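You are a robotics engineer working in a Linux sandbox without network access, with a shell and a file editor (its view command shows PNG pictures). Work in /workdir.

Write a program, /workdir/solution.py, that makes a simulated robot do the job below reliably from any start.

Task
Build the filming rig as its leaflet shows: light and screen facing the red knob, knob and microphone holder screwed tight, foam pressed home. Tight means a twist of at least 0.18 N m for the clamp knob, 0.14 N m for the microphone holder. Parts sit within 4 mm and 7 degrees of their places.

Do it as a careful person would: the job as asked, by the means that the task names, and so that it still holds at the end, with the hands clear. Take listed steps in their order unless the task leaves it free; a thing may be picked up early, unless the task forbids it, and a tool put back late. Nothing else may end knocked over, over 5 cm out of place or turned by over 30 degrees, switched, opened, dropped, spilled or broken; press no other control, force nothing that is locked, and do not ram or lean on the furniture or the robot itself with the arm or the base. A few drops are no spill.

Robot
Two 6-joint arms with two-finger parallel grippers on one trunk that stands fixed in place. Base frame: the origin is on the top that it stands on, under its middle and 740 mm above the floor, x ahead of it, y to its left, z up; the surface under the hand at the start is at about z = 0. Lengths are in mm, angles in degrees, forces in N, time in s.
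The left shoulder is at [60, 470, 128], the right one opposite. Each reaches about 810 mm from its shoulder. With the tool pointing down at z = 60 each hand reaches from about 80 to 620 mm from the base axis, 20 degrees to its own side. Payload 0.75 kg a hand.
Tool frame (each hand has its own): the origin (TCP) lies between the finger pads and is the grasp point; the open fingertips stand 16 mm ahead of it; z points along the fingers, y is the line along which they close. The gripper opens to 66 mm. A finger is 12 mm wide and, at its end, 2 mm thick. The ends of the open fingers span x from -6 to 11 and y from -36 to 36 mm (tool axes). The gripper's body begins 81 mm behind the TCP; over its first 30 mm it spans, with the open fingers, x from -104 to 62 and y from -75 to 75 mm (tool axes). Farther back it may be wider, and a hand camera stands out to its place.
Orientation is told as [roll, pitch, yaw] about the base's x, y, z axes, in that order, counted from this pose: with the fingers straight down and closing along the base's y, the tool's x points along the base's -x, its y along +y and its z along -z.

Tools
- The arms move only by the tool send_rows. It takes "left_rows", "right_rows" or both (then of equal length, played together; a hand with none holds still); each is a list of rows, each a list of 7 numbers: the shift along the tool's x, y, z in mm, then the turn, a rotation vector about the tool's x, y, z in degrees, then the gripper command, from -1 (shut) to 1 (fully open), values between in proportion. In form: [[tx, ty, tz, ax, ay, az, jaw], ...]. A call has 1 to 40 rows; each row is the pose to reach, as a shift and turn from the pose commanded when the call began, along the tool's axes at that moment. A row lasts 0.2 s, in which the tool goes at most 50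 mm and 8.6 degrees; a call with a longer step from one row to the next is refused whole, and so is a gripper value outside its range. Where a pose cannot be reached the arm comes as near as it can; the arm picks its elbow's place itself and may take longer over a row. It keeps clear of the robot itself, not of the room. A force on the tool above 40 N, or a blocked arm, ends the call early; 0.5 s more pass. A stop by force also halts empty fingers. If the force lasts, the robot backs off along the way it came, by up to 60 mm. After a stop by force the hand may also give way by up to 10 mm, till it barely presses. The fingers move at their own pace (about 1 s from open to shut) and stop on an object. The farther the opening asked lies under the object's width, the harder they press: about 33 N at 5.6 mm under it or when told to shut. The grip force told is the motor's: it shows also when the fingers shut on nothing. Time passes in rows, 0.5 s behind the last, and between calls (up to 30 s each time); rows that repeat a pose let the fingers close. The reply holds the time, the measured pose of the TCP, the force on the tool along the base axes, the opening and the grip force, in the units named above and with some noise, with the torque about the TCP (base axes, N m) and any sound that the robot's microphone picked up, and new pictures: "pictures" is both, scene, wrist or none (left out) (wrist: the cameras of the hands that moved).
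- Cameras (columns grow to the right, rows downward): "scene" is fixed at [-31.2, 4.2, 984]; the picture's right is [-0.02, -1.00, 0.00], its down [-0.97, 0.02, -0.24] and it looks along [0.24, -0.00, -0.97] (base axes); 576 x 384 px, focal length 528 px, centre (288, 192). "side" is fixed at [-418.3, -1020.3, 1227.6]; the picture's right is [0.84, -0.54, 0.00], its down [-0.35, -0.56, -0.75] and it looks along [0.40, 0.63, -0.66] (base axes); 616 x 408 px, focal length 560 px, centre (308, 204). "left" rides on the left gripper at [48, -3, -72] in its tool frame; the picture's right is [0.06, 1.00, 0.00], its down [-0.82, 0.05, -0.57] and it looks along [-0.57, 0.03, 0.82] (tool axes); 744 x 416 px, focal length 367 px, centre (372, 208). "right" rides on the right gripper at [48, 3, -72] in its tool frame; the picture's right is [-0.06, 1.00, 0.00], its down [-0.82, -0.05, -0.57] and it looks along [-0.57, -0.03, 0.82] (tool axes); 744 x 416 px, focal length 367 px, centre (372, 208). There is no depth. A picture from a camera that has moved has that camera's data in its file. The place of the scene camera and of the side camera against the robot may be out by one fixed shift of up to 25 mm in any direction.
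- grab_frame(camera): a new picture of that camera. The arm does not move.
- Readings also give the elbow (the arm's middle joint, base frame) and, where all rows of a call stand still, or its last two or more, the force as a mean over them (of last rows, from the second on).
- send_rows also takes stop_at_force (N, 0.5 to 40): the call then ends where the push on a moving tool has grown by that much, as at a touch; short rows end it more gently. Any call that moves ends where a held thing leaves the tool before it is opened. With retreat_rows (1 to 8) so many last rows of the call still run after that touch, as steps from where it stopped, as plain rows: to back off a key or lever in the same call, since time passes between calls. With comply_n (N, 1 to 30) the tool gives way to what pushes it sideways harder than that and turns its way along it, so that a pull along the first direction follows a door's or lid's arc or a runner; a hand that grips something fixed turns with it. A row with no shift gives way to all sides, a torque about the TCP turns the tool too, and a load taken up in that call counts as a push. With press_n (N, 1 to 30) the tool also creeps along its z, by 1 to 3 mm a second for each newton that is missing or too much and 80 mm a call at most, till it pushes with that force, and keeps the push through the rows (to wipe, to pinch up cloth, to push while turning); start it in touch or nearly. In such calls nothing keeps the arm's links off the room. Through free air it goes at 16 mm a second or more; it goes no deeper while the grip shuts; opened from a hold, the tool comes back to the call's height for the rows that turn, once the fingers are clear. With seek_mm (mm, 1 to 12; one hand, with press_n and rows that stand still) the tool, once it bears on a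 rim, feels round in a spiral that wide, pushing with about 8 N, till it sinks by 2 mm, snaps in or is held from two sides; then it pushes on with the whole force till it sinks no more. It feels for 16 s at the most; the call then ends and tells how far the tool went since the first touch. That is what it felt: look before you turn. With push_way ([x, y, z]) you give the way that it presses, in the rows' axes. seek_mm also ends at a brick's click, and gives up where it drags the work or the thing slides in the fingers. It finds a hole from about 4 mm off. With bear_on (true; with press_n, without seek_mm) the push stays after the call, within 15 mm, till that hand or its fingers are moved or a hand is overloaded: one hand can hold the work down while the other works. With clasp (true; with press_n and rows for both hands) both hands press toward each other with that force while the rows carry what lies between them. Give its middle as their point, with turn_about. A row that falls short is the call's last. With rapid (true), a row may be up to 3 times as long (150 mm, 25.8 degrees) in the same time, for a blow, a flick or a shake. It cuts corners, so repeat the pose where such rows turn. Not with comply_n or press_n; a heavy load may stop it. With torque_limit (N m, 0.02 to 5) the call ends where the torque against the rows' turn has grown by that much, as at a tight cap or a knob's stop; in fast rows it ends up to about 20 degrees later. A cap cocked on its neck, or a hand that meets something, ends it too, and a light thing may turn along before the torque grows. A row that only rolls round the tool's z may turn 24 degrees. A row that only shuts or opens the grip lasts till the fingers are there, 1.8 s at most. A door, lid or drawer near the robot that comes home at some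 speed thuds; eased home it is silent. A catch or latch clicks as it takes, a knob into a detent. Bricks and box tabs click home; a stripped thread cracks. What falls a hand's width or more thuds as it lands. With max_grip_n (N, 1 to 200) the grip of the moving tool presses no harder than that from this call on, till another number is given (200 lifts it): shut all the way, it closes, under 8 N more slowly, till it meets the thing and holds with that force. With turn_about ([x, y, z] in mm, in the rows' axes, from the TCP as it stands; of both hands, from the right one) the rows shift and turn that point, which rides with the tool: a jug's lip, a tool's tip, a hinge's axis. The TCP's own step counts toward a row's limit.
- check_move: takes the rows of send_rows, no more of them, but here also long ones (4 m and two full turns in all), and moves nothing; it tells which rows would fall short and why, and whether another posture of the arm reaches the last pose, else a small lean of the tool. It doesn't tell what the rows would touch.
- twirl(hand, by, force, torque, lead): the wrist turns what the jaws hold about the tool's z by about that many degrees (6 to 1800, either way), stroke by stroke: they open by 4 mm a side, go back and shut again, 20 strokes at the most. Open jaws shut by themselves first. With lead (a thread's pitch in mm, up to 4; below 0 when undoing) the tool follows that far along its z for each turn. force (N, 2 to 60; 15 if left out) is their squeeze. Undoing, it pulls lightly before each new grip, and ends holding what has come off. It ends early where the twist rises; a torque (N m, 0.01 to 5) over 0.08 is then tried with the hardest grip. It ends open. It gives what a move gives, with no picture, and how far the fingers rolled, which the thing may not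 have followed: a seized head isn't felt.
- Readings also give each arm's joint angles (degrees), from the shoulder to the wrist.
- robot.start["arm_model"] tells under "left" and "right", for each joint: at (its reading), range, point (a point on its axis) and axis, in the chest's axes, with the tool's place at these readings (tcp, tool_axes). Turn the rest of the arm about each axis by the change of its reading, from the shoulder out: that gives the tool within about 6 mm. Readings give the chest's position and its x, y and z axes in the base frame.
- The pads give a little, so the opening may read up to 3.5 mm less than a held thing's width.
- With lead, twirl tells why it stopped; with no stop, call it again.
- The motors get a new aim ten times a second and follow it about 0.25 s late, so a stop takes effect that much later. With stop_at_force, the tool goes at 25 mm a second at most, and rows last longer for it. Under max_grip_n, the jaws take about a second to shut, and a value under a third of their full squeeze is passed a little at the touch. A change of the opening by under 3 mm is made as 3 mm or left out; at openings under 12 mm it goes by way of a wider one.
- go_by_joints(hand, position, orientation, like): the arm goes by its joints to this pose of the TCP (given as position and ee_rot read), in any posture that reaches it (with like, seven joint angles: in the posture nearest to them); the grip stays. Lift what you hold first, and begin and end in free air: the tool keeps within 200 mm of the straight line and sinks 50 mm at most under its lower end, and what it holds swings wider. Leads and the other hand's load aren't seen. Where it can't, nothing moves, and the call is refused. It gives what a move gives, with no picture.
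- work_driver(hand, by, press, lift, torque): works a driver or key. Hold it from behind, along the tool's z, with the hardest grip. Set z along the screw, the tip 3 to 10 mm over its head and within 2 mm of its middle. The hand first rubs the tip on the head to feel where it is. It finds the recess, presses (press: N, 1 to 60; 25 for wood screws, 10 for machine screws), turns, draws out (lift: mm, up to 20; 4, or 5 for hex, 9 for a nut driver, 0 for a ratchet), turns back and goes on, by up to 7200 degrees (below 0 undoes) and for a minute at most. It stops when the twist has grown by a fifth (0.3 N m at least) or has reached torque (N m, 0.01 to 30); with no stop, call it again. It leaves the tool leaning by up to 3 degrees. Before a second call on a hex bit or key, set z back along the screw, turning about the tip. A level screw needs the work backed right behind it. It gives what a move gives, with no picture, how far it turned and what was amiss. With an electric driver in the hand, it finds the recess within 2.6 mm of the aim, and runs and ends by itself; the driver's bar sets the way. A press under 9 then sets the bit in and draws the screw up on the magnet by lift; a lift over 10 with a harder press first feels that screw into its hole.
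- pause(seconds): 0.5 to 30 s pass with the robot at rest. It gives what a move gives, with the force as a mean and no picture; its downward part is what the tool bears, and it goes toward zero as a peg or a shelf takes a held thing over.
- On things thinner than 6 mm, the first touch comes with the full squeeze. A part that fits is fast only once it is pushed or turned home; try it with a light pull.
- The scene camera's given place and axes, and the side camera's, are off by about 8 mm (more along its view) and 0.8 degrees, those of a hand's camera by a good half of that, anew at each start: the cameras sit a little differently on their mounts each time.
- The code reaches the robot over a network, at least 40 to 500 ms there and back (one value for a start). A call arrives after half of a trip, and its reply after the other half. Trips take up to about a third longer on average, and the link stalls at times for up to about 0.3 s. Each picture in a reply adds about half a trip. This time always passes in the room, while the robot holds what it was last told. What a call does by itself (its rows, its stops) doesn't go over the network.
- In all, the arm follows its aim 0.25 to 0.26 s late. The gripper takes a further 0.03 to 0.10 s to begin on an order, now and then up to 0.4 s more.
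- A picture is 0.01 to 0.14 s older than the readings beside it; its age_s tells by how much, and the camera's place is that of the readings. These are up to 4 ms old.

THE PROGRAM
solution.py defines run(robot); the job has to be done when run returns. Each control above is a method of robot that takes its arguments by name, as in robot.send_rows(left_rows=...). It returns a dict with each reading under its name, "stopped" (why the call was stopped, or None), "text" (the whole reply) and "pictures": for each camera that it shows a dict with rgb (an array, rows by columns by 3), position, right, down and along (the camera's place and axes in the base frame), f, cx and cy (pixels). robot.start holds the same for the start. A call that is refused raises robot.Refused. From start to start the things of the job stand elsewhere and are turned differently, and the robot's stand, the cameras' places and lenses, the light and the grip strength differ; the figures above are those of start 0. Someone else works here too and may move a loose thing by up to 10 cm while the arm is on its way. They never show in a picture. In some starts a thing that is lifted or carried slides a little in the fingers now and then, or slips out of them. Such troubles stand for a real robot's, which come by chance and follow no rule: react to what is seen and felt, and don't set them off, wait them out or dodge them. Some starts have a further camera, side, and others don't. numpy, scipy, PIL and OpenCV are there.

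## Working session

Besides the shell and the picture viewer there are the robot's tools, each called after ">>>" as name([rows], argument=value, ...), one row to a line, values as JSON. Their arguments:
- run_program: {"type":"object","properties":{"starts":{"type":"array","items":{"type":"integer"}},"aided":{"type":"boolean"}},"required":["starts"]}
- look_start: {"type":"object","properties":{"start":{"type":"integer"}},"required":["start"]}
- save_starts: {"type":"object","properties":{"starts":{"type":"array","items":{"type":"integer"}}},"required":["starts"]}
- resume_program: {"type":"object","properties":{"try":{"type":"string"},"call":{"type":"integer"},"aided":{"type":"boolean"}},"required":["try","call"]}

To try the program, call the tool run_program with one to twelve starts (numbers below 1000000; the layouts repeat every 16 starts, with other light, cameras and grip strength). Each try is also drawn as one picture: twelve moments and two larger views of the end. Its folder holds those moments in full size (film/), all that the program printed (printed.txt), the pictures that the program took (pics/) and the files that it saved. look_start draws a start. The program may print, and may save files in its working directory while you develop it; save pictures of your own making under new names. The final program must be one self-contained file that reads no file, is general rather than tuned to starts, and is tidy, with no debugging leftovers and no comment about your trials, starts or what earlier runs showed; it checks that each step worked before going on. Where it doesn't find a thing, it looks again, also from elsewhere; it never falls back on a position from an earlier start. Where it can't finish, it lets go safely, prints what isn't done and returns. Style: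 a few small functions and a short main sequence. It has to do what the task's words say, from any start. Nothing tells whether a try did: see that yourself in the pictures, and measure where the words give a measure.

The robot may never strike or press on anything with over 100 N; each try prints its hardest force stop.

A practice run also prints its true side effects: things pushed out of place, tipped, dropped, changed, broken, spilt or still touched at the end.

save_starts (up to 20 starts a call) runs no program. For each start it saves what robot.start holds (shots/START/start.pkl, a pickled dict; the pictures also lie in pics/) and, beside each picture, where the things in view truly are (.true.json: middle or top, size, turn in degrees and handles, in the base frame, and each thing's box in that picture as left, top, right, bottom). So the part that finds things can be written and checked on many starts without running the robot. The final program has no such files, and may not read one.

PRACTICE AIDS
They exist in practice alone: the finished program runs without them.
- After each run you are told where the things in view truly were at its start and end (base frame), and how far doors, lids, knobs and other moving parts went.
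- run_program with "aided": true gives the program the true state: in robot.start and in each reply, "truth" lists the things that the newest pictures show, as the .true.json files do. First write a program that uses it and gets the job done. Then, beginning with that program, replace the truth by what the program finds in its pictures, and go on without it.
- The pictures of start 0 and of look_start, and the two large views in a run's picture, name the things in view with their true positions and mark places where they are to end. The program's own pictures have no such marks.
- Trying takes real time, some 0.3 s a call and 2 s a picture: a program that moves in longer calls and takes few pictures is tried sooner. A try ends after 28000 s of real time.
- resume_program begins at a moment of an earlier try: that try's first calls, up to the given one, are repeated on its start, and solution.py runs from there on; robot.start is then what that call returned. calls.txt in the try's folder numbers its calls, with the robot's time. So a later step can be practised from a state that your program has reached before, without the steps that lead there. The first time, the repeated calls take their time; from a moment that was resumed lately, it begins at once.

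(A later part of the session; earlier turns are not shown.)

```bash
cd /workdir && ls && wc -l src/*.py dev/* 2>/dev/null && cat src/a_geometry.py src/b_models.py
```

```text
__pycache__
data
dev
pics
runs
shots
solution.py
src
start0
view
   289 src/a_geometry.py
   101 src/b_models.py
   120 src/c_arm.py
   384 src/d_belief.py
   130 src/e_find.py
    85 src/f_plan.py
   180 src/g_grasp.py
   128 src/h_look.py
   239 src/i_handle.py
    25 dev/col.py
    74 dev/debug.py
    16 dev/e1.py
    34 dev/e2.py
    39 dev/e3.py
    27 dev/e4.py
    40 dev/e5.py
    24 dev/e6.py
    36 dev/e7.py
    21 dev/fing.py
    23 dev/fing2.py
    28 dev/fing3.py
   129 dev/fit0.py
    20 dev/fit1.py
    26 dev/handfit.py
    44 dev/kin.py
    51 dev/lib0.py
     2 dev/mk.sh
    18 dev/mont.py
    33 dev/off.py
     3 dev/pr.sh
    20 dev/r1.py
    12 dev/sheet.py
    28 dev/small.py
    19 dev/small2.py
    18 dev/sub.py
    15 dev/t2.py
    20 dev/tfind.py
    13 dev/tplan.py
  2514 total
"""Builds the filming rig: cradle, knob, holder, post, ring light, phone, microphone, foam.

Lengths are in mm and angles in degrees; a pose is a 4 x 4 matrix. The edges of simple solid models are
fitted to the pictures, and one Kalman filter keeps the poses of the parts and the errors of arms and cameras.
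"""
import collections
import contextlib
import functools
import itertools

import cv2
import numpy as np
from scipy.spatial import ConvexHull
from scipy.spatial.distance import cdist
from scipy.spatial.transform import Rotation

X, Y, Z = np.eye(3)
norm = np.linalg.norm


# ---------------------------------------------------------------- poses

def first(row):
    return row[0]


def unit(v):
    return v / np.maximum(norm(v, axis=-1, keepdims=True), 1e-9)


def shift(x, y=None, z=None):
    T = np.eye(4)
    T[:3, 3] = x if y is None else (x, y, z)
    return T


def turn(vector):
    T = np.eye(4)
    T[:3, :3] = cv2.Rodrigues(np.radians(vector))[0]
    return T


def twist(v):
    """The pose given by three shifts and a rotation vector."""
    T = turn(v[3:])
    T[:3, 3] = v[:3]
    return T


def rotvec(T):
    return Rotation.from_matrix(T[..., :3, :3]).as_rotvec(degrees=True)


def untwist(T):
    return np.concatenate([T[..., :3, 3], rotvec(T)], -1)


def inv(T):
    out = np.eye(4)
    out[:3, :3] = T[:3, :3].T
    out[:3, 3] = -T[:3, 3] @ T[:3, :3]
    return out


def apply(T, points):
    """Moves points by one pose, or by each pose of a stack."""
    if T.ndim > 2:
        return points @ T[:, :3, :3].transpose(0, 2, 1) + T[:, None, :3, 3]
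    return np.asarray(points, float) @ T[:3, :3].T + T[:3, 3]


def adjoint(T):
    """Tells a small twist, given in the axes of T, in the outer axes."""
    A = np.kron(np.eye(2), T[:3, :3])
    A[:3, 3:] = np.radians(np.cross(T[:3, 3], T[:3, :3].T).T)
    return A


def wrap(angle, period=360):
    return (angle + period / 2) % period - period / 2


def heading(v):
    return np.degrees(np.arctan2(v[..., 1], v[..., 0]))


def angle_between(a, b):
    return np.degrees(np.arccos(np.clip(unit(a) @ unit(b), -1, 1)))


def aligning(a, b):
    """The shortest turn that takes direction a to direction b."""
    return turn(unit(np.cross(a, b)) * angle_between(a, b))


# ---------------------------------------------------------------- solids

def slab(origin, way, low, high):
    """Where rays enter and leave the space between two planes."""
    way = np.where(np.abs(way) < 1e-9, 1e-9, way)
    a, b = (low - origin) / way, (high - origin) / way
    return np.minimum(a, b), np.maximum(a, b)


def barrel(origin, way, radius):
    """Where rays enter and leave an endless cylinder about z."""
    a = (way[:, :2] ** 2).sum(1) + 1e-12
    b = (origin[:, :2] * way[:, :2]).sum(1)
    disc = b * b - a * ((origin[:, :2] ** 2).sum(1) - radius ** 2)
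    root = np.sqrt(np.maximum(disc, 0))
    return np.where(disc > 0, (-b - root) / a, 9.0), np.where(disc > 0, (root - b) / a, -9.0)


def along(a, b, step):
    """Points on a straight edge, with its direction."""
    n = int(np.clip(norm(b - a) / step + 0.37, 1, 150))
    return a + np.outer((np.arange(n) + 0.5) / n, b - a), np.tile(unit(b - a), (n, 1))


class Box:
    """A block with rounded or sharp edges, perhaps with a square hole down through it."""

    def __init__(self, x, y, z, rounding=0.0, wall=0.0):
        self.low, self.high = np.array([x, y, z], float).T
        self.rounding, self.wall = rounding, wall
        self.middle = (self.low + self.high) / 2

    def edges(self, eye, step):
        """Yields points, directions and the way out of the outline (zero on creases)."""
        ends = self.low + self.rounding, self.high - self.rounding
        for k, si, sj in itertools.product(range(3), (0, 1), (0, 1)):
            i, j = (k + 1) % 3, (k + 2) % 3
            a, b = ends[0].copy(), ends[1].copy()
            a[i] = b[i] = ends[si][i]
            a[j] = b[j] = ends[sj][j]
            facing = int((eye[i] > a[i]) == si) + int((eye[j] > a[j]) == sj)
            if facing == 1 or (facing == 2 and not self.rounding):
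                points, ways = along(a, b, step)
                out = unit(np.cross(b - a, a - eye))
                out *= np.sign(out @ (a - self.middle)) * (facing == 1)
                yield points + out * self.rounding, ways, np.tile(out, (len(points), 1))
        if self.wall:
            (x0, y0), (x1, y1) = self.low[:2] + self.wall, self.high[:2] - self.wall
            mouth = np.array([[x, y, self.high[2]] for x, y in ((x0, y0), (x1, y0), (x1, y1), (x0, y1))])
            for a, b in zip(mouth, np.roll(mouth, 1, 0)):
                points, ways = along(a, b, step)
                yield points, ways, 0 * ways

    def hides(self, points, eye, skin):
        grow = skin - 0.45 * self.rounding
        near, far = slab(points, eye - points, self.low - grow, self.high + grow)
        return np.maximum(near.max(1), 0) < np.minimum(far.min(1), 1)

    def distance(self, points):
        d = np.abs(points - self.middle) - (self.high - self.low) / 2
        return norm(np.maximum(d, 0), axis=1) + np.minimum(d.max(1), 0)


class Faint(Box):
    """A block whose own edges don't show."""

    def edges(self, eye, step):
        return ()


class Round:
    """A solid of revolution, given as (radius, height) pairs; rims lists the circles that show as edges."""

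    def __init__(self, profile, rims=None, bore=0.0):
        self.profile, self.bore = np.array(profile, float), bore
        self.rims = profile if rims is None else rims
        self.middle = Z * self.profile[:, 1].mean()

    def edges(self, eye, step):
        for radius, z in self.rims:
            a = np.linspace(0, 2 * np.pi, int(np.clip(6.3 * radius / step + 0.37, 8, 160)), endpoint=False)
            spokes = np.c_[np.cos(a), np.sin(a), 0 * a]
            points, ways = spokes * radius + Z * z, np.cross(Z, spokes)
            out = unit(np.cross(ways, points - eye))
            behind = [self.pierced(points + s * 0.7 * out, eye, 0.0, -1) for s in (-1, 1)]
            out *= (behind[0] * 1.0 - behind[1])[:, None]
            yield points, ways, out
        for (r0, z0), (r1, z1) in zip(self.profile, self.profile[1:]):
            slope = (r1 - r0) / (z1 - z0)
            cosine = (r0 + slope * (eye[2] - z0)) / (norm(eye[:2]) + 1e-9)
            for side in (-1, 1) if abs(cosine) < 1 else ():
                a = np.arctan2(eye[1], eye[0]) + side * np.arccos(cosine)
                spoke = np.array([np.cos(a), np.sin(a), 0])
                points, ways = along(spoke * r0 + Z * z0, spoke * r1 + Z * z1, step)
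                yield points, ways, np.tile(unit(spoke - slope * Z), (len(ways), 1))

    def pierced(self, points, eye, skin, start):
        way, hit = eye - points, np.zeros(len(points), bool)
        for (r0, z0), (r1, z1) in zip(self.profile, self.profile[1:]):
            near, far = slab(points[:, 2], way[:, 2], z0 - skin, z1 + skin)
            a, b = barrel(points, way, min(r0, r1) + skin)
            near, far = np.maximum(np.maximum(near, a), start), np.minimum(np.minimum(far, b), 1)
            through = False
            if self.bore:
                a, b = barrel(points, way, self.bore - skin)
                through = (a <= near) & (far <= b)
            hit |= (near < far) & ~np.asarray(through)
        return hit

    def hides(self, points, eye, skin):
        return self.pierced(points, eye, skin, 0)

    def distance(self, points):
        (z0, z1), r = self.profile[[0, -1], 1], norm(points[:, :2], axis=1)
        outside = r - np.interp(points[:, 2], self.profile[:, 1], self.profile[:, 0])
        d = np.c_[np.maximum(outside, self.bore - r), np.abs(points[:, 2] - (z0 + z1) / 2) - (z1 - z0) / 2]
        return norm(np.maximum(d, 0), axis=1) + np.minimum(d.max(1), 0)


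class Dome(Round):
    """The upper half of a squashed ball."""

    def __init__(self, radius, foot, top):
        a = np.radians([0, 25, 45, 65, 88])
        super().__init__(np.c_[radius * np.cos(a), foot + (top - foot) * np.sin(a)], [])
        self.scale, self.foot = np.array([radius, radius, top - foot]), Z * foot

    def edges(self, eye, step):
        e = (eye - self.foot) / self.scale
        u = unit(np.cross(e, [0.3, 0.2, 1.0]))
        v = unit(np.cross(e, u))
        a = np.linspace(0, 2 * np.pi, int(np.clip(6 * self.scale[0] / step + 0.37, 8, 160)), endpoint=False)[:, None]
        ball = e / (e @ e) + np.sqrt(max(1 - 1 / (e @ e), 0)) * (u * np.cos(a) + v * np.sin(a))
        up = ball[:, 2] > 0
        ways = unit((v * np.cos(a) - u * np.sin(a)) * self.scale)
        yield (ball * self.scale + self.foot)[up], ways[up], unit(ball / self.scale)[up]


class Placed:
    """A solid moved to a pose."""

    def __init__(self, solid, T):
        self.solid, self.T, self.back, self.middle = solid, T, inv(T), apply(T, solid.middle)

    def edges(self, eye, step):
        for points, ways, out in self.solid.edges(apply(self.back, eye), step):
            yield apply(self.T, points), ways @ self.back[:3, :3], out @ self.back[:3, :3]

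    def hides(self, points, eye, skin):
        return self.solid.hides(apply(self.back, points), apply(self.back, eye), skin)

    def distance(self, points):
        return self.solid.distance(apply(self.back, points))


class Hull:
    """A convex solid round some corners; lines lists the edges that show well."""

    def __init__(self, corners, lines=()):
        self.planes, self.lines, self.middle = ConvexHull(corners).equations, lines, np.mean(corners, 0)

    def edges(self, eye, step):
        for a, b in self.lines:
            points, ways = along(a, b, step)
            out = unit(np.cross(b - a, a - eye))
            yield points, ways, np.tile(out * np.sign(out @ (a - self.middle)), (len(points), 1))

    def hides(self, points, eye, skin):
        rate = (eye - points) @ self.planes[:, :3].T + 1e-12
        crossing = (skin - self.planes[:, 3] - points @ self.planes[:, :3].T) / rate
        return np.where(rate < 0, crossing, 0).max(1) < np.where(rate > 0, crossing, 1).min(1)


class Balls:
    """A rough solid made of balls, given as rows of centre and radius."""

    def __init__(self, rows):
        self.centres, self.radii = rows[:, :3], rows[:, 3]

    def hides(self, points, eye, skin):
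        to = self.centres - eye
        nearest = np.clip(unit(points - eye) @ to.T, 0, norm(points - eye, axis=1)[:, None])
        square = (to ** 2).sum(1) - 2 * nearest * (unit(points - eye) @ to.T) + nearest ** 2
        return ((square < (self.radii + skin) ** 2) & (norm(to, axis=1) > self.radii + 40)).any(1)

    def distance(self, points):
        return (cdist(points, self.centres) - self.radii).min(1)


def rod(a, b, radius, count):
    """A row of balls."""
    return np.c_[np.linspace(a, b, count), np.full(count, radius)]


# ---------------------------------------------------------------- the things and the robot's body

def square(half, x=0, y=0):
    return (x - half, x + half), (y - half, y + half)


DECK = 16
SOLIDS = {
    "base": [Box((-125, 125), (-80, 80), (0.7, DECK), 3.5),
             Box(*square(12.4, -30, 48), (DECK, 44.1), wall=2.5),
             Placed(Round([(3, DECK), (3, 34)]), shift(-30, -52, 0)),
             Placed(Round([(3, DECK), (3, 26)]), shift(92, 0, 0)),
             Faint((-59, -56), (-55, 5), (DECK, 18.9)),
             Faint((-4, -1), (-55, 5), (DECK, 18.9))],
    "board": [Box(*square(95), (0, 12), 2),
              Box(*square(14, 50, -65), (12, 34)),
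              Box((-40, 40), (5.2, 13), (12, 27)),
              Box((-40, 40), (-13, -5.2), (12, 27)),
              Box(*square(8, 0, 65), (12, 40)),
              Placed(Round([(14.5, 12), (14.5, 34)], [(14.5, 12), (14.5, 34), (10.5, 34)]), shift(-45, -62, 0))],
    "leaflet": [Box((-210, 210), (0, 3), (0, 305), 1)],
    "cradle": [Box((-25, 25), (-16.5, 61.7), (0, 6)),
               Box((-25, 25), (41.5, 44.5), (5, 20)),
               Box((-24.8, 24.8), (43, 46.5), (5, 18)),
               Box((-25, 25), (58.7, 61.7), (5, 34)),
               Box((-24.8, 24.8), (56.7, 60), (5, 32)),
               Round([(3.55, 0), (3.55, 6)])],
    "knob": [Round([(8.8, 0), (8.8, 15)]),
             Round([(13.5, 15), (13.5, 26)], [(13.5, 15), (13.5, 26), (3, 26)])],
    "holder": [Round([(11.75, 0), (11.75, 41.3)], [(11.75, 0), (3, 0)]),
               Round([(14.5, 41.3), (14.5, 64)], [(14.5, 41.3), (14.5, 64), (10.5, 62.5)], 10.9)],
    "post": [Box(*square(8), (0, 95))],
    "ring": [Placed(Round([(72.5, -10), (72.5, 10)], [(r, y) for r in (72.5, 49.6) for y in (-10, -6, 10)], 49.6),
                    shift(0, 0, 98) @ turn(X * -90)),
             Box(*square(11.9), (0, 28))],
    "phone": [Box((-72, 72), (-4.5, 4.5), (0, 70), 3.3)],
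    "microphone": [Round([(10, 0), (10, 60)], [(10, 0)]),
                   Round([(17, 60), (17, 63)]),
                   Round([(13, 63), (13, 76)], [(13, 63)]),
                   Dome(13, 76, 89)],
    "foam": [Round([(21, 0), (21, 25.5)], [(21, 0)]), Dome(21, 25.5, 42)],
}

STORED = {"post": shift(50, -65, 12), "ring": shift(0, 65, 18), "phone": shift(0, 0, 12)}

# The ways a thing may rest, usual ones first: its tilt as a rotation vector, and the turn after which it looks alike.
RESTS = {
    "base": [(0 * X, 360)],
    "board": [(0 * X, 360)],
    "leaflet": [(-30.3 * X, 360)],
    "cradle": [(0 * X, 360), (-90 * X, 360), (90 * Y, 360), (-90 * Y, 360), (159 * X, 360)],
    "knob": [(0 * X, 1), (180 * Y, 1), (72.6 * Y, 360), (90 * Y, 360)],
    "holder": [(86 * Y, 360), (0 * X, 1), (180 * Y, 1)],
    "post": [(90 * Y, 180), (0 * X, 90)],
    "ring": [(90 * X, 360), (-90 * X, 360), (0 * X, 360)],
    "phone": [(90 * X, 180)],
    "microphone": [(0 * X, 1), (83.3 * Y, 360)],
    "foam": [(0 * X, 1), (90 * Y, 360)],
}

# Colours against the table's, as ranges of log(red / green), log(blue / green) and log(brightness).
METAL, BLACK = ((-0.25, -0.04), (0.06, 0.35), (-0.9, 1)), ((-0.4, 0.3), (-0.4, 0.45), (-4, -0.9))
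MIRRORED = ((-0.2, 0.05), (-0.08, 0.2), (-1.2, -0.35))
COLOURS = {
    "base": [((-0.22, -0.07), (0.15, 0.32), (-1, -0.03))],
    "board": [((0.08, 0.32), (-0.27, 0.06), (-1.2, -0.1))],
    "leaflet": [((-0.2, -0.04), (0.05, 0.21), (-0.7, 0.4))],
    "cradle": [((-0.18, -0.02), (0.05, 0.25), (-0.15, 1))],
    "knob": [((0.4, 2), (-0.3, 0.3), (-2, 0.3))],
    "holder": [METAL, MIRRORED],
    "post": [METAL, MIRRORED],
    "ring": [METAL, BLACK],
    "phone": [((0.14, 0.4), (0.15, 0.4), (-0.8, 0.5)), METAL, BLACK],
    "microphone": [METAL, BLACK],
    "foam": [((-1.2, -0.3), (0.4, 1.2), (-2, 0.3))],
}

FINGER = np.array([[8.6, 0, 15.4], [-1.2, 0, 15.5], [8.6, 1.85, 15.4], [-1.2, 1.85, 15.5],
                   [19, 5.1, -36], [-19.8, 5.1, -36], [19, 24.5, -36], [-19.8, 24.5, -36]])
KNUCKLE = np.array(list(itertools.product((-25, 25), (5, 28), (-38, -81))), float)
FINGER_BALLS = np.vstack([rod(a, b, 0.5, 11) for a, b in zip(FINGER[:4], FINGER[4:])]
                         + [rod((x, 16, -44), (x, 16, -60), 12.5, 2) for x in (-13, 13)])
HAND_BALLS = np.vstack([rod((x, -64, -82), (x, 64, -82), 13, 9) for x in (-15, 15)]
                       + [rod((-5, 0, -112), (0, 0, -200), 33, 4), rod((36, 0, -80), (53, 0, -79), 10, 2)]
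                       + [rod((-88, y, -105), (-62, y, -115), 21, 2) for y in (-9, 9)])
STAND = np.vstack([rod((0, 0, 5), (0, 0, 20), 58, 2), rod((0, 0, 70), (-110, 0, 620), 36, 20)]
                  + [rod((60, y, -30), (60, y, 30), r, n) for y in (-470, 470) for r, n in ((115, 1), (85, 2))])


def finger_solids(gap):
    solids = []
    for side in (1, -1):
        c, knuckle = [(corners + Y * gap / 2) * [1, side, 1] for corners in (FINGER, KNUCKLE)]
        solids += [Hull(c, [(c[0], c[1]), (c[1], c[5]), (c[2], 0.2 * c[2] + 0.8 * c[6])]), Hull(knuckle)]
    return solids


def finger_balls(gap):
    return np.vstack([(FINGER_BALLS + [0, gap / 2, 0, 0]) * [1, side, 1, 1] for side in (1, -1)])
```

```bash
cd /workdir && cat src/c_arm.py src/d_belief.py
```

```text
# ---------------------------------------------------------------- arms

SIDE = {"left": 1, "right": -1}
UPPER_ARM, UPPER_BEND, FOREARM, TOOL = 305.89, 11.225, 300.0, 199.75
JOINT_RANGE = np.array([[-170, -95, 28, -160, 16, -168], [170, 66, 165, 160, 121, 168]])
FRICTION = np.array([0.25, 0.9, 0.45, 0.2, 0.2, 0.2])
SAG = np.array([0, -0.5, 0, 0, -0.1, 0])
LEEWAY = np.array([1.0, 3, 2, 4, 4, 2])
ROLL = np.eye(6)[5]
WIDEST = 66.0


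def forward(q):
    """Tool poses and elbow places, from the shoulder, for joint angles (one set or many)."""
    waist, upper, fore = np.radians([q[..., 0], q[..., 1] + UPPER_BEND, q[..., 1] + q[..., 2]])

    def link(lean):
        return np.stack([np.sin(lean) * np.cos(waist), np.sin(lean) * np.sin(waist), np.cos(lean)], -1)

    T = np.zeros(q.shape[:-1] + (4, 4)) + np.eye(4)
    T[..., :3, :3] = (Rotation.from_euler("ZY", np.stack([waist, fore], -1)).as_matrix()
                      @ Rotation.from_euler("ZYZ", q[..., 3:], degrees=True).as_matrix())
    T[..., :3, 3] = UPPER_ARM * link(upper) + FOREARM * link(fore) + TOOL * T[..., :3, 2]
    return T, UPPER_ARM * link(upper)


def backward(T):
    """The joint angles for tool poses, whatever their range; a pose too far off stretches the arm."""
    wrist = T[..., :3, 3] - TOOL * T[..., :3, 2]
    bend = np.arccos(np.clip(((wrist ** 2).sum(-1) - UPPER_ARM ** 2 - FOREARM ** 2) / (2 * UPPER_ARM * FOREARM), -1, 1))
    upper = (np.arctan2(norm(wrist[..., :2], axis=-1), wrist[..., 2])
             - np.arctan2(FOREARM * np.sin(bend), UPPER_ARM + FOREARM * np.cos(bend)))
    waist = np.arctan2(wrist[..., 1], wrist[..., 0])
    M = Rotation.from_euler("ZY", np.stack([waist, upper + bend], -1)).inv().as_matrix() @ T[..., :3, :3]
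    angles = [waist, upper, bend, np.arctan2(M[..., 1, 2], M[..., 0, 2]), np.arccos(np.clip(M[..., 2, 2], -1, 1)),
              np.arctan2(M[..., 2, 1], -M[..., 2, 0])]
    return np.degrees(np.stack(angles, -1)) + [0, -UPPER_BEND, UPPER_BEND, 0, 0, 0]


def spare_range(q):
    """How many degrees are left to the nearest end of a joint's range."""
    return np.minimum(q - JOINT_RANGE[0], JOINT_RANGE[1] - q).min(-1)


def resample(path, step):
    """Joint angles along a path, with the way gone so far (a degree of the tool's turn counts as 5.5 mm)."""
    dense = np.vstack([np.linspace(a, b, 30) for a, b in zip(path, path[1:])])
    T = forward(dense)[0]
    moves = untwist(np.linalg.inv(T[:-1]) @ T[1:])
    gone = np.r_[0, np.cumsum(np.maximum(norm(moves[:, :3], axis=1), 5.5 * norm(moves[:, 3:], axis=1)) + 1e-9)]
    marks = np.linspace(0, gone[-1], int(gone[-1] / step) + 2)
    return np.array([np.interp(marks, gone, joint) for joint in dense.T]).T


class Setback(Exception):
    """A step didn't work out."""


class Arm:
    """One arm as its motors read it: q are the joint angles, aim is what they were last told."""

    def __init__(self, robot, name):
        self.robot, self.name = robot, name
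        self.shoulder = shift(60, 470 * SIDE[name], 128)
        self.read(robot.start)
        self.aim, self.opening = self.q + SAG, self.gap
        self.settled_at, self.lead = np.zeros((2, 6))

    def read(self, reply):
        """Takes the readings of a reply; joint angles and tool pose are blended, as both are rounded."""
        self.reply, flip = reply, -SIDE[self.name]
        mine = {key[len(self.name) + 1:]: value for key, value in reply.items() if key.startswith(self.name)}
        self.gap, self.force, self.torque = mine["finger_gap"], np.array(mine["contact_force"]), mine["torque"]
        q = np.delete(mine["joint angles"], 2) * [flip, 1, 1, flip, 1, flip]
        roll, pitch, yaw = mine["ee_rot"]
        told = shift(mine["position"]) @ turn(Z * yaw) @ turn(Y * pitch) @ turn(X * roll) @ turn(Y * 180)
        back, weight = inv(forward(q)[0]), np.repeat([0.4, 0.6], 3)
        J = (untwist(back @ forward(q + 0.01 * np.eye(6))[0]) * weight).T / 0.01
        self.q = q + np.linalg.solve(J.T @ J + np.eye(6), J.T @ (untwist(back @ inv(self.shoulder) @ told) * weight))


    def send(self, aims, **options):
        """Plays joint aims as rows."""
        steps = untwist(inv(forward(self.aim)[0]) @ forward(np.array(aims))[0])
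        rows = np.c_[steps, np.full(len(steps), np.clip(2 * self.opening / WIDEST - 1, -1, 1))]
        reply = self.robot.send_rows(**{self.name + "_rows": rows.tolist()}, **options)
        self.read(reply)
        self.aim = self.q if reply["stopped"] else np.array(aims[-1])
        return reply

    def must(self, reply):
        if reply["stopped"]:
            raise Setback(f"the {self.name} hand {reply['stopped']}")

    def grip(self, opening, **options):
        self.opening = opening
        return self.send([self.aim] * 2, **options)

    def follow(self, path, speed=32):
        """Goes along a path of joint angles, easing in and out and leading each joint by its friction."""
        fine = resample([self.q, *path], speed / 6)
        last = len(fine) - 1
        ramp = [k for k in (1, 3, 7) if k < last]
        marks = sorted({*ramp, *range(7, last - 7, 6), *(last - k for k in ramp), last})
        aims = fine[marks] + SAG + FRICTION * np.tanh((fine[marks] - fine[np.array(marks) - 1]) * 800 / speed)
        for k in range(0, len(aims), 40):
            self.must(self.send(aims[k:k + 40]))
        self.aim = np.clip(self.aim, self.q + SAG - LEEWAY, self.q + SAG + LEEWAY)

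    def reset_aim(self):
        """Tells the arm a pose outright, so that its aim is known exactly again."""
        T = self.shoulder @ forward(self.q)[0] @ turn(Y * 180)
        orientation = Rotation.from_matrix(T[:3, :3]).as_euler("xyz", degrees=True)
        with contextlib.suppress(self.robot.Refused):
            reply = self.robot.go_by_joints(hand=self.name, position=T[:3, 3].tolist(), orientation=orientation.tolist(),
                                            like=self.reply[self.name + "_joint angles"])
            self.aim = self.q
            self.read(reply)


# ---------------------------------------------------------------- what is known about where things are

class Belief:
    """A Kalman filter over a tree of frames: error holds a correction on trial, cov its covariance."""

    def __init__(self):
        self.frames, self.error, self.cov = [], np.zeros(0), np.zeros((0, 0))

    def add(self, frame, spread):
        self.frames.append(frame)
        self.error, self.cov = np.pad(self.error, (0, 6)), np.pad(self.cov, (0, 6))
        self.cov[-6:, -6:] = np.diag(np.square(spread))
        return slice(len(self.error) - 6, len(self.error))

    def accept(self):
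        for frame in self.frames:
            frame.accept()
        self.error[:] = 0


class Frame:
    """A pose relative to a parent frame, with six error terms in the filter."""

    def __init__(self, belief, parent, local, spread=(0,) * 6):
        self.belief, self.parent, self.local = belief, parent, local
        self.terms = belief.add(self, spread)

    def step(self):
        return self.local @ twist(self.belief.error[self.terms])

    def accept(self):
        self.local = self.step()

    def own_effect(self):
        return np.eye(6)

    def pose(self):
        return self.parent.pose() @ self.step() if self.parent else self.step()

    def family(self):
        """Itself and all that rides on it."""
        return [self] + [kin for frame in self.belief.frames if frame.parent is self for kin in frame.family()]

    def effect(self):
        """How each error term of the filter moves this frame, in its own axes."""
        A = adjoint(inv(self.step())) @ self.parent.effect() if self.parent else np.zeros((6, len(self.belief.error)))
        A[:, self.terms] = self.own_effect()
        return A

    def effect_against(self, other):
        return self.effect() - adjoint(inv(self.pose()) @ other.pose()) @ other.effect()

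    def loosen(self, spread, about=None):
        """Adds doubt along and round the axes of a pose (by default its own)."""
        B = (np.eye(6) if about is None else adjoint(inv(self.pose()) @ about)) * spread
        self.belief.cov[self.terms, self.terms] += B @ B.T

    def attach(self, parent):
        """From now on it rides with another frame."""
        F = np.eye(len(self.belief.error))
        F[self.terms] = self.effect_against(parent)
        self.belief.cov = F @ self.belief.cov @ F.T
        self.parent, self.local = parent, inv(parent.pose()) @ self.pose()

    def rebase(self, T):
        """Moves the frame's axes by T while the thing itself stays."""
        F = np.eye(len(self.belief.error))
        F[self.terms, self.terms] = adjoint(inv(T))
        self.local, self.belief.cov = self.local @ T, F @ self.belief.cov @ F.T

    def put(self, parent, local, spread, about=None):
        """Forgets what was known of it and starts anew."""
        self.parent, self.local = parent, local
        self.belief.cov[self.terms], self.belief.cov[:, self.terms] = 0, 0
        self.loosen(spread, about)

    def tell(self, rows, misses, spread):
        """Takes in that this frame's twist in its parent, times rows, equals misses."""
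        cov = self.belief.cov
        A = np.zeros((len(rows), len(cov)))
        A[:, self.terms] = rows
        gain = cov @ A.T @ np.linalg.inv(A @ cov @ A.T + np.diag(np.square(spread)))
        self.belief.error[:] = gain @ misses
        self.belief.cov = cov - gain @ A @ cov
        self.belief.accept()


class Thing(Frame):
    """A part of the rig or another thing on the table; without a parent, its place isn't known."""

    def __init__(self, belief, name):
        super().__init__(belief, None, np.eye(4))
        self.name, self.solids = name, SOLIDS[name]
        self.skin = np.vstack([points for solid in self.solids for eye in ([900, 0, 0], [0, 900, 0], [40, 40, 900])
                               for points, _, _ in solid.edges(np.array(eye, float), 12)])
        self.skin = np.unique(self.skin.round(1), axis=0)
        self.middle = (self.skin.min(0) + self.skin.max(0)) / 2
        self.radius = norm(self.skin - self.middle, axis=1).max() + 5

    def centre(self):
        return apply(self.pose(), self.middle)


class Camera(Frame):
    def __init__(self, name, *frame):
        super().__init__(*frame)
        self.name = name


class Hand(Frame):
    """The true tool frame of an arm: its error terms are the offsets of the joints' readings."""

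    def __init__(self, table, arm):
        self.arm, self.name, self.offsets, self.seen_at = arm, arm.name, np.zeros(6), arm.q
        mount = Frame(table.belief, table, arm.shoulder, (6, 6, 1.5, 0.1, 0.1, 0))
        super().__init__(table.belief, mount, None, (0.8, 0.6, 0.6, 2, 1.8, 1.8))
        eye = shift(48, -3 * SIDE[arm.name], -72) @ turn(Z * (90 - 3.44 * SIDE[arm.name])) @ turn(X * -35.1)
        self.camera = Camera(arm.name, table.belief, self, eye, (3, 3, 7, 0.3, 0.3, 0.3))

    @property
    def solids(self):
        return finger_solids(self.arm.gap)

    def step(self):
        return forward(self.arm.q + self.offsets + self.belief.error[self.terms])[0]

    def accept(self):
        self.offsets = self.offsets + self.belief.error[self.terms]

    def own_effect(self):
        q = self.arm.q + self.offsets
        return untwist(inv(forward(q)[0]) @ forward(q + 0.01 * np.eye(6))[0]).T / 0.01

    def age(self):
        """The offsets wander a little as the posture changes."""
        self.loosen(np.array([1, 1, 1, 2, 2, 2]) * 0.004 * np.sqrt(np.abs(self.arm.q - self.seen_at).max()))
        self.seen_at = self.arm.q

    def pose_at(self, q):
        return self.parent.pose() @ forward(q + self.offsets)[0]

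    def joints_for(self, T):
        return backward(inv(self.parent.pose()) @ T) - self.offsets

    def balls(self, q, gap):
        """Centres (for each set of joint angles) and radii of the balls that make up fingers, hand and arm."""
        T, elbow = forward(np.atleast_2d(q) + self.offsets)
        own = np.vstack([finger_balls(gap), HAND_BALLS])
        wrist, share = T[:, :3, 3] - TOOL * T[:, :3, 2], np.linspace(0.15, 1, 7)[:, None]
        centres = np.hstack([apply(T, own[:, :3]), wrist[:, None] + share * (elbow - wrist)[:, None],
                             share[2:] * elbow[:, None]])
        return apply(self.parent.pose(), centres), np.r_[own[:, 3], np.full(12, 36)]

    def body(self, q=None, gap=None):
        centres, radii = self.balls(self.arm.q if q is None else q, self.arm.gap if gap is None else gap)
        return Balls(np.c_[centres[0], radii])


# ---------------------------------------------------------------- fitting outlines to pictures

WAYS, MATCH = 8, 0.5


class Picture:
    """A picture and its edges; robot lists the parts of the robot that may hide something in it."""

    def __init__(self, shot, camera, robot):
        self.robot, self.q = robot, camera.parent.arm.q if camera.name in SIDE else None
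        self.camera, self.f, self.middle = camera, shot["f"], np.array([shot["cx"], shot["cy"]]) - 0.5
        self.rgb = shot["rgb"].astype(np.float32)
        self.size = np.array(self.rgb.shape[1::-1])

    def pose(self):
        """Where the camera was, by all that is known now."""
        return self.camera.pose() if self.q is None else self.camera.parent.pose_at(self.q) @ self.camera.local

    def project(self, points):
        return points[..., :2] / np.maximum(points[..., 2:], 1) * self.f + self.middle

    def holds(self, points, border=4):
        uv = self.project(points)
        return (points[..., 2] > 20) & np.all((uv > border) & (uv < self.size - 1 - border), -1)

    def normals(self, points, ways):
        return unit(self.project(points + 0.1 * ways) - self.project(points))[..., ::-1] * [1, -1]

    def pixels(self, uv):
        at = np.clip(uv + 0.5, 0, self.size - 1).astype(int)
        return at[..., 1], at[..., 0]

    def sample(self, uv):
        uv = uv.astype(np.float32)
        return cv2.remap(self.rgb, uv[..., 0], uv[..., 1], cv2.INTER_LINEAR, borderMode=cv2.BORDER_REPLICATE)

    def nearest_edges(self, uv, normals, reach):
        """Along each normal, the offset of the likeliest edge and how clear it is (0 to 1)."""
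        s = np.arange(-reach - 1, reach + 1.1, 0.5)
        line = uv[:, None] + normals[:, None] * s[:, None]
        profile = sum(self.sample(line + k * normals[:, None, ::-1] * [1, -1]) for k in (-1.5, 0, 1.5)) / 3
        slope = norm(profile[:, 2:] - profile[:, :-2], axis=2)
        before, here, after, s = slope[:, :-2], slope[:, 1:-1], slope[:, 2:], s[2:-2]
        strength = here / (0.03 * norm(profile[:, 2:-2], axis=2) + 2)
        peak = (here >= before) & (here > after) & (strength > 0.6)
        best = np.arange(len(uv)), (peak * np.minimum(strength, 4) ** 1.5 * np.exp(-2 * (s / reach) ** 2)).argmax(1)
        offset = s + 0.25 * (before - after) / np.minimum(before - 2 * here + after, -1e-6)
        return offset[best] * peak[best], np.minimum(strength[best] / 1.6, 1) * peak[best]

    def edge_distances(self):
        """For faint and for clear edges, and for each direction, every pixel's distance to such an edge."""
        smooth = np.log(cv2.GaussianBlur(self.rgb, (0, 0), 0.9) + 38)
        gx, gy = [(cv2.Sobel(smooth, -1, k, 1 - k) * 1000).astype(np.int16) for k in (1, 0)]
        doubled = ((gx + 1j * gy) ** 2).sum(2)
        way = np.angle(doubled) / (2 * np.pi) * WAYS
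        maps = np.empty((WAYS,) + way.shape + (2,), np.uint8)
        for level, least in enumerate((130, 350)):
            edges = cv2.Canny(gx, gy, 0.7 * least, least, L2gradient=True) > 0
            for k in range(WAYS):
                others = ~(edges & (np.abs(wrap(way - k, WAYS)) < 0.95))
                maps[k, ..., level] = np.minimum(cv2.distanceTransform(others.astype(np.uint8), cv2.DIST_L2, 3) + 0.4, 255)
        return maps

    def closeness(self, uv, normals, slack):
        """How near (0 to 1) each pixel lies to an edge of the same direction."""
        way = np.round(heading(normals) / 180 * WAYS).astype(int) % WAYS
        return np.clip(1.15 - self.edge_distances[(way, *self.pixels(uv))] / np.float32(slack), 0, 1).mean(-1)


def in_sight(picture, points, blockers):
    """Which points (camera axes) show. Each blocker is: solids, their pose, a margin and a radius round that pose."""
    seen, rays = picture.holds(points), unit(points)
    for solids, pose, margin, radius in blockers:
        near = pose[:3, 3] @ pose[:3, 3] - (rays @ pose[:3, 3]) ** 2 < radius ** 2
        back = inv(pose)
        for solid in solids:
            open_to = near & seen
            if open_to.any():
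                seen[open_to] = ~solid.hides(apply(back, points[open_to]), back[:3, 3], margin)
    return seen


def outline(picture, solids, T, blockers, spacing=4.0):
    """The edge points of solids at pose T (camera axes) that are in sight: places, directions and ways out."""
    eye = inv(T)[:3, 3]
    pieces = [piece for solid in solids
              for piece in solid.edges(eye, max(norm(eye - solid.middle), 60) / picture.f * spacing)]
    edge = np.stack([np.vstack(column) for column in zip(*pieces)])
    return edge[:, in_sight(picture, apply(T, edge[0]), [(solids, T, -0.15, np.inf), *blockers])]


def pixel_rates(picture, T, points):
    """How the points' pixels move as the frame T that carries them is twisted."""
    p = apply(T, points)
    by_place = np.concatenate([np.zeros((len(p), 2, 2)) + np.eye(2), -p[:, :2, None] / p[:, 2:, None]], 2)
    by_shift = by_place * (picture.f / p[:, 2:, None]) @ T[:3, :3]
    return np.concatenate([by_shift, np.radians(np.cross(points[:, None], by_shift))], 2)


def rough_twist(picture, T, edge, doubt):
    """Searches the doubt about a pose for the twist that lays the outline best on the picture's edges."""
    points, ways, _ = edge[:, ::len(edge[0]) // 160 + 1]
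    sizes, axes = np.linalg.eigh(doubt)
    root = axes * np.sqrt(np.maximum(sizes, 0))
    rates = pixel_rates(picture, T, points).reshape(-1, 6) @ root
    _, spreads, modes = np.linalg.svd(rates / np.sqrt(len(points)), full_matrices=False)
    uv, normals = picture.project(apply(T, points)), picture.normals(apply(T, points), ways @ T[:3, :3].T)
    random, best, width = np.random.default_rng(0), np.zeros((1, 6)), 1.5 * spreads[0]
    while width > 1.5:
        tries = best[random.integers(len(best), size=1500)]
        tries = np.vstack([best, tries + random.normal(size=tries.shape) * np.minimum(width / (spreads + 1e-6), 1.3)
                           * (spreads > 0.15 * width)])
        width /= 2
        moved = uv + (tries @ modes @ rates.T).reshape(len(tries), -1, 2)
        score = picture.closeness(moved, normals, max(0.8 * width, 2.5)).mean(1) - 0.004 * (tries ** 2).sum(1)
        best = tries[np.argsort(-score)[:40]]
    return root @ (best[0] @ modes)


def fit(picture, thing, blockers, least=MATCH):
    """Lays a thing's outline on a picture and, if at least that share of it lies on edges, tells the filter.

    Returns the share, or None where too little of the thing is in sight.
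    """
    belief, camera = thing.belief, picture.camera
    T = inv(camera.pose()) @ thing.pose()
    edge = outline(picture, thing.solids, T, blockers)
    if len(edge[0]) < 14:
        return None
    A = thing.effect_against(camera)
    doubt = A @ belief.cov @ A.T
    floor = np.diag(np.square([0.06 + 0.0006 * norm(T[:3, 3])] * 3 + [0.06] * 3))
    ray = inv(T)[:3, 3] - edge[0].mean(0)
    floor[:3, :3] += np.outer(ray, ray) * 0.01 / (edge[0].var(0).sum() + 25)
    rough = rough_twist(picture, T, edge, doubt)
    belief.error[:] = belief.cov @ A.T @ np.linalg.solve(doubt + floor, rough)
    leeway, zoom = np.zeros(6), np.clip(picture.f / norm(ray) / 2.2, 1, 2)
    for reach in (5, 4, 3, 2, 2):
        A = thing.effect_against(camera)
        doubt, moved = A @ belief.cov @ A.T + floor, A @ belief.error + leeway
        T = inv(camera.pose()) @ thing.pose() @ twist(leeway)
        if reach == 3 or (reach == 5 and rough.any()):
            edge = outline(picture, thing.solids, T, blockers)
            if len(edge[0]) < 14:
                belief.error[:] = 0
                return None
        points = apply(T, edge[0])
        normals = picture.normals(points, edge[1] @ T[:3, :3].T)
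        offsets, clear = picture.nearest_edges(picture.project(points), normals, round(reach * zoom))
        J = np.einsum("ni,nij->nj", normals, pixel_rates(picture, T, edge[0]))
        left = offsets
        for _ in range(4):
            weight = clear / (1 + (3 * left / reach / zoom) ** 2) ** 2 * min(1.0, 12 / np.sqrt(len(J)))
            H = J.T @ (J * weight[:, None])
            pull = np.linalg.solve(np.eye(6) + H @ doubt, J.T @ (weight * offsets) + H @ moved)
            left = offsets - J @ (doubt @ pull - moved)
        belief.error[:], leeway = belief.cov @ A.T @ pull, floor @ pull
    share = np.average(clear * (np.abs(left) < 1.2 * zoom), weights=0.4 + 0.6 * edge[2].any(1))
    surprise = pull @ doubt @ pull
    note(picture, thing, points, clear * (np.abs(left) < 1.2 * zoom), share, surprise)  # DEV
    share -= max(surprise - 25, 0) / 100
    if share >= least:
        gain = belief.cov @ A.T
        shrink = gain @ np.linalg.solve(np.eye(6) + H @ doubt, H) @ gain.T
        belief.cov = belief.cov - (shrink + shrink.T) / 2
        belief.accept()
    belief.error[:] = 0
    return share


def camera_pose(shot):
    T = shift(shot["position"])
    T[:3, :3] = Rotation.from_matrix(np.transpose([shot["right"], shot["down"], shot["along"]])).as_matrix()
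    return T


class Scene:
    """The robot and the things on its table."""

    def __init__(self, robot):
        self.robot, belief = robot, Belief()
        self.table = Frame(belief, None, np.eye(4))
        self.hands = [Hand(self.table, Arm(robot, name)) for name in SIDE]
        self.cameras = [Camera(name, belief, self.table, camera_pose(shot), (14, 14, 18, 0.8, 0.8, 0.8))
                        for name, shot in robot.start["pictures"].items() if name not in SIDE]
        self.things = {name: Thing(belief, name) for name in SOLIDS}

    def known(self):
        return [frame for frame in self.table.family() if isinstance(frame, Thing)]

    def other(self, hand):
        return self.hands[hand is self.hands[0]]

    def jolt(self):
        """After a touch, base and board may have shifted a little."""
        for name in "base", "board":
            self.things[name].loosen((1.5, 1.5, 0, 0, 0, 1))

    def blockers(self, picture, *apart):
        """All that may hide something in a picture."""
        back = inv(picture.pose())
        return picture.robot + [(thing.solids, back @ thing.pose(), -0.4, thing.radius + norm(thing.middle))
                                for thing in self.known() if thing not in apart]

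    def take(self, camera):
        back = inv(camera.pose())
        robot = [([Balls(STAND)], back, 0.0, np.inf)]
        for hand in self.hands:
            hand.age()
            robot.append((hand.solids, back @ hand.pose(), 1.0, 110))
            if camera is not hand.camera:
                robot.append(([hand.body()], back, 3.0, np.inf))
        return Picture(self.robot.grab_frame(camera=camera.name)["pictures"][camera.name], camera, robot)

    def study(self, picture, things=None):
        """Fits the known things to a picture; tells for each one in sight how well it matched."""
        shares = {thing: fit(picture, thing, self.blockers(picture, thing))
                  for thing in things or sorted(self.known(), key=lambda thing: thing.parent in self.hands)
                  if thing.name != "leaflet"}
        return {thing: share for thing, share in shares.items() if share is not None}

    def look(self, camera, things=None):
        return self.study(self.take(camera), things)
```

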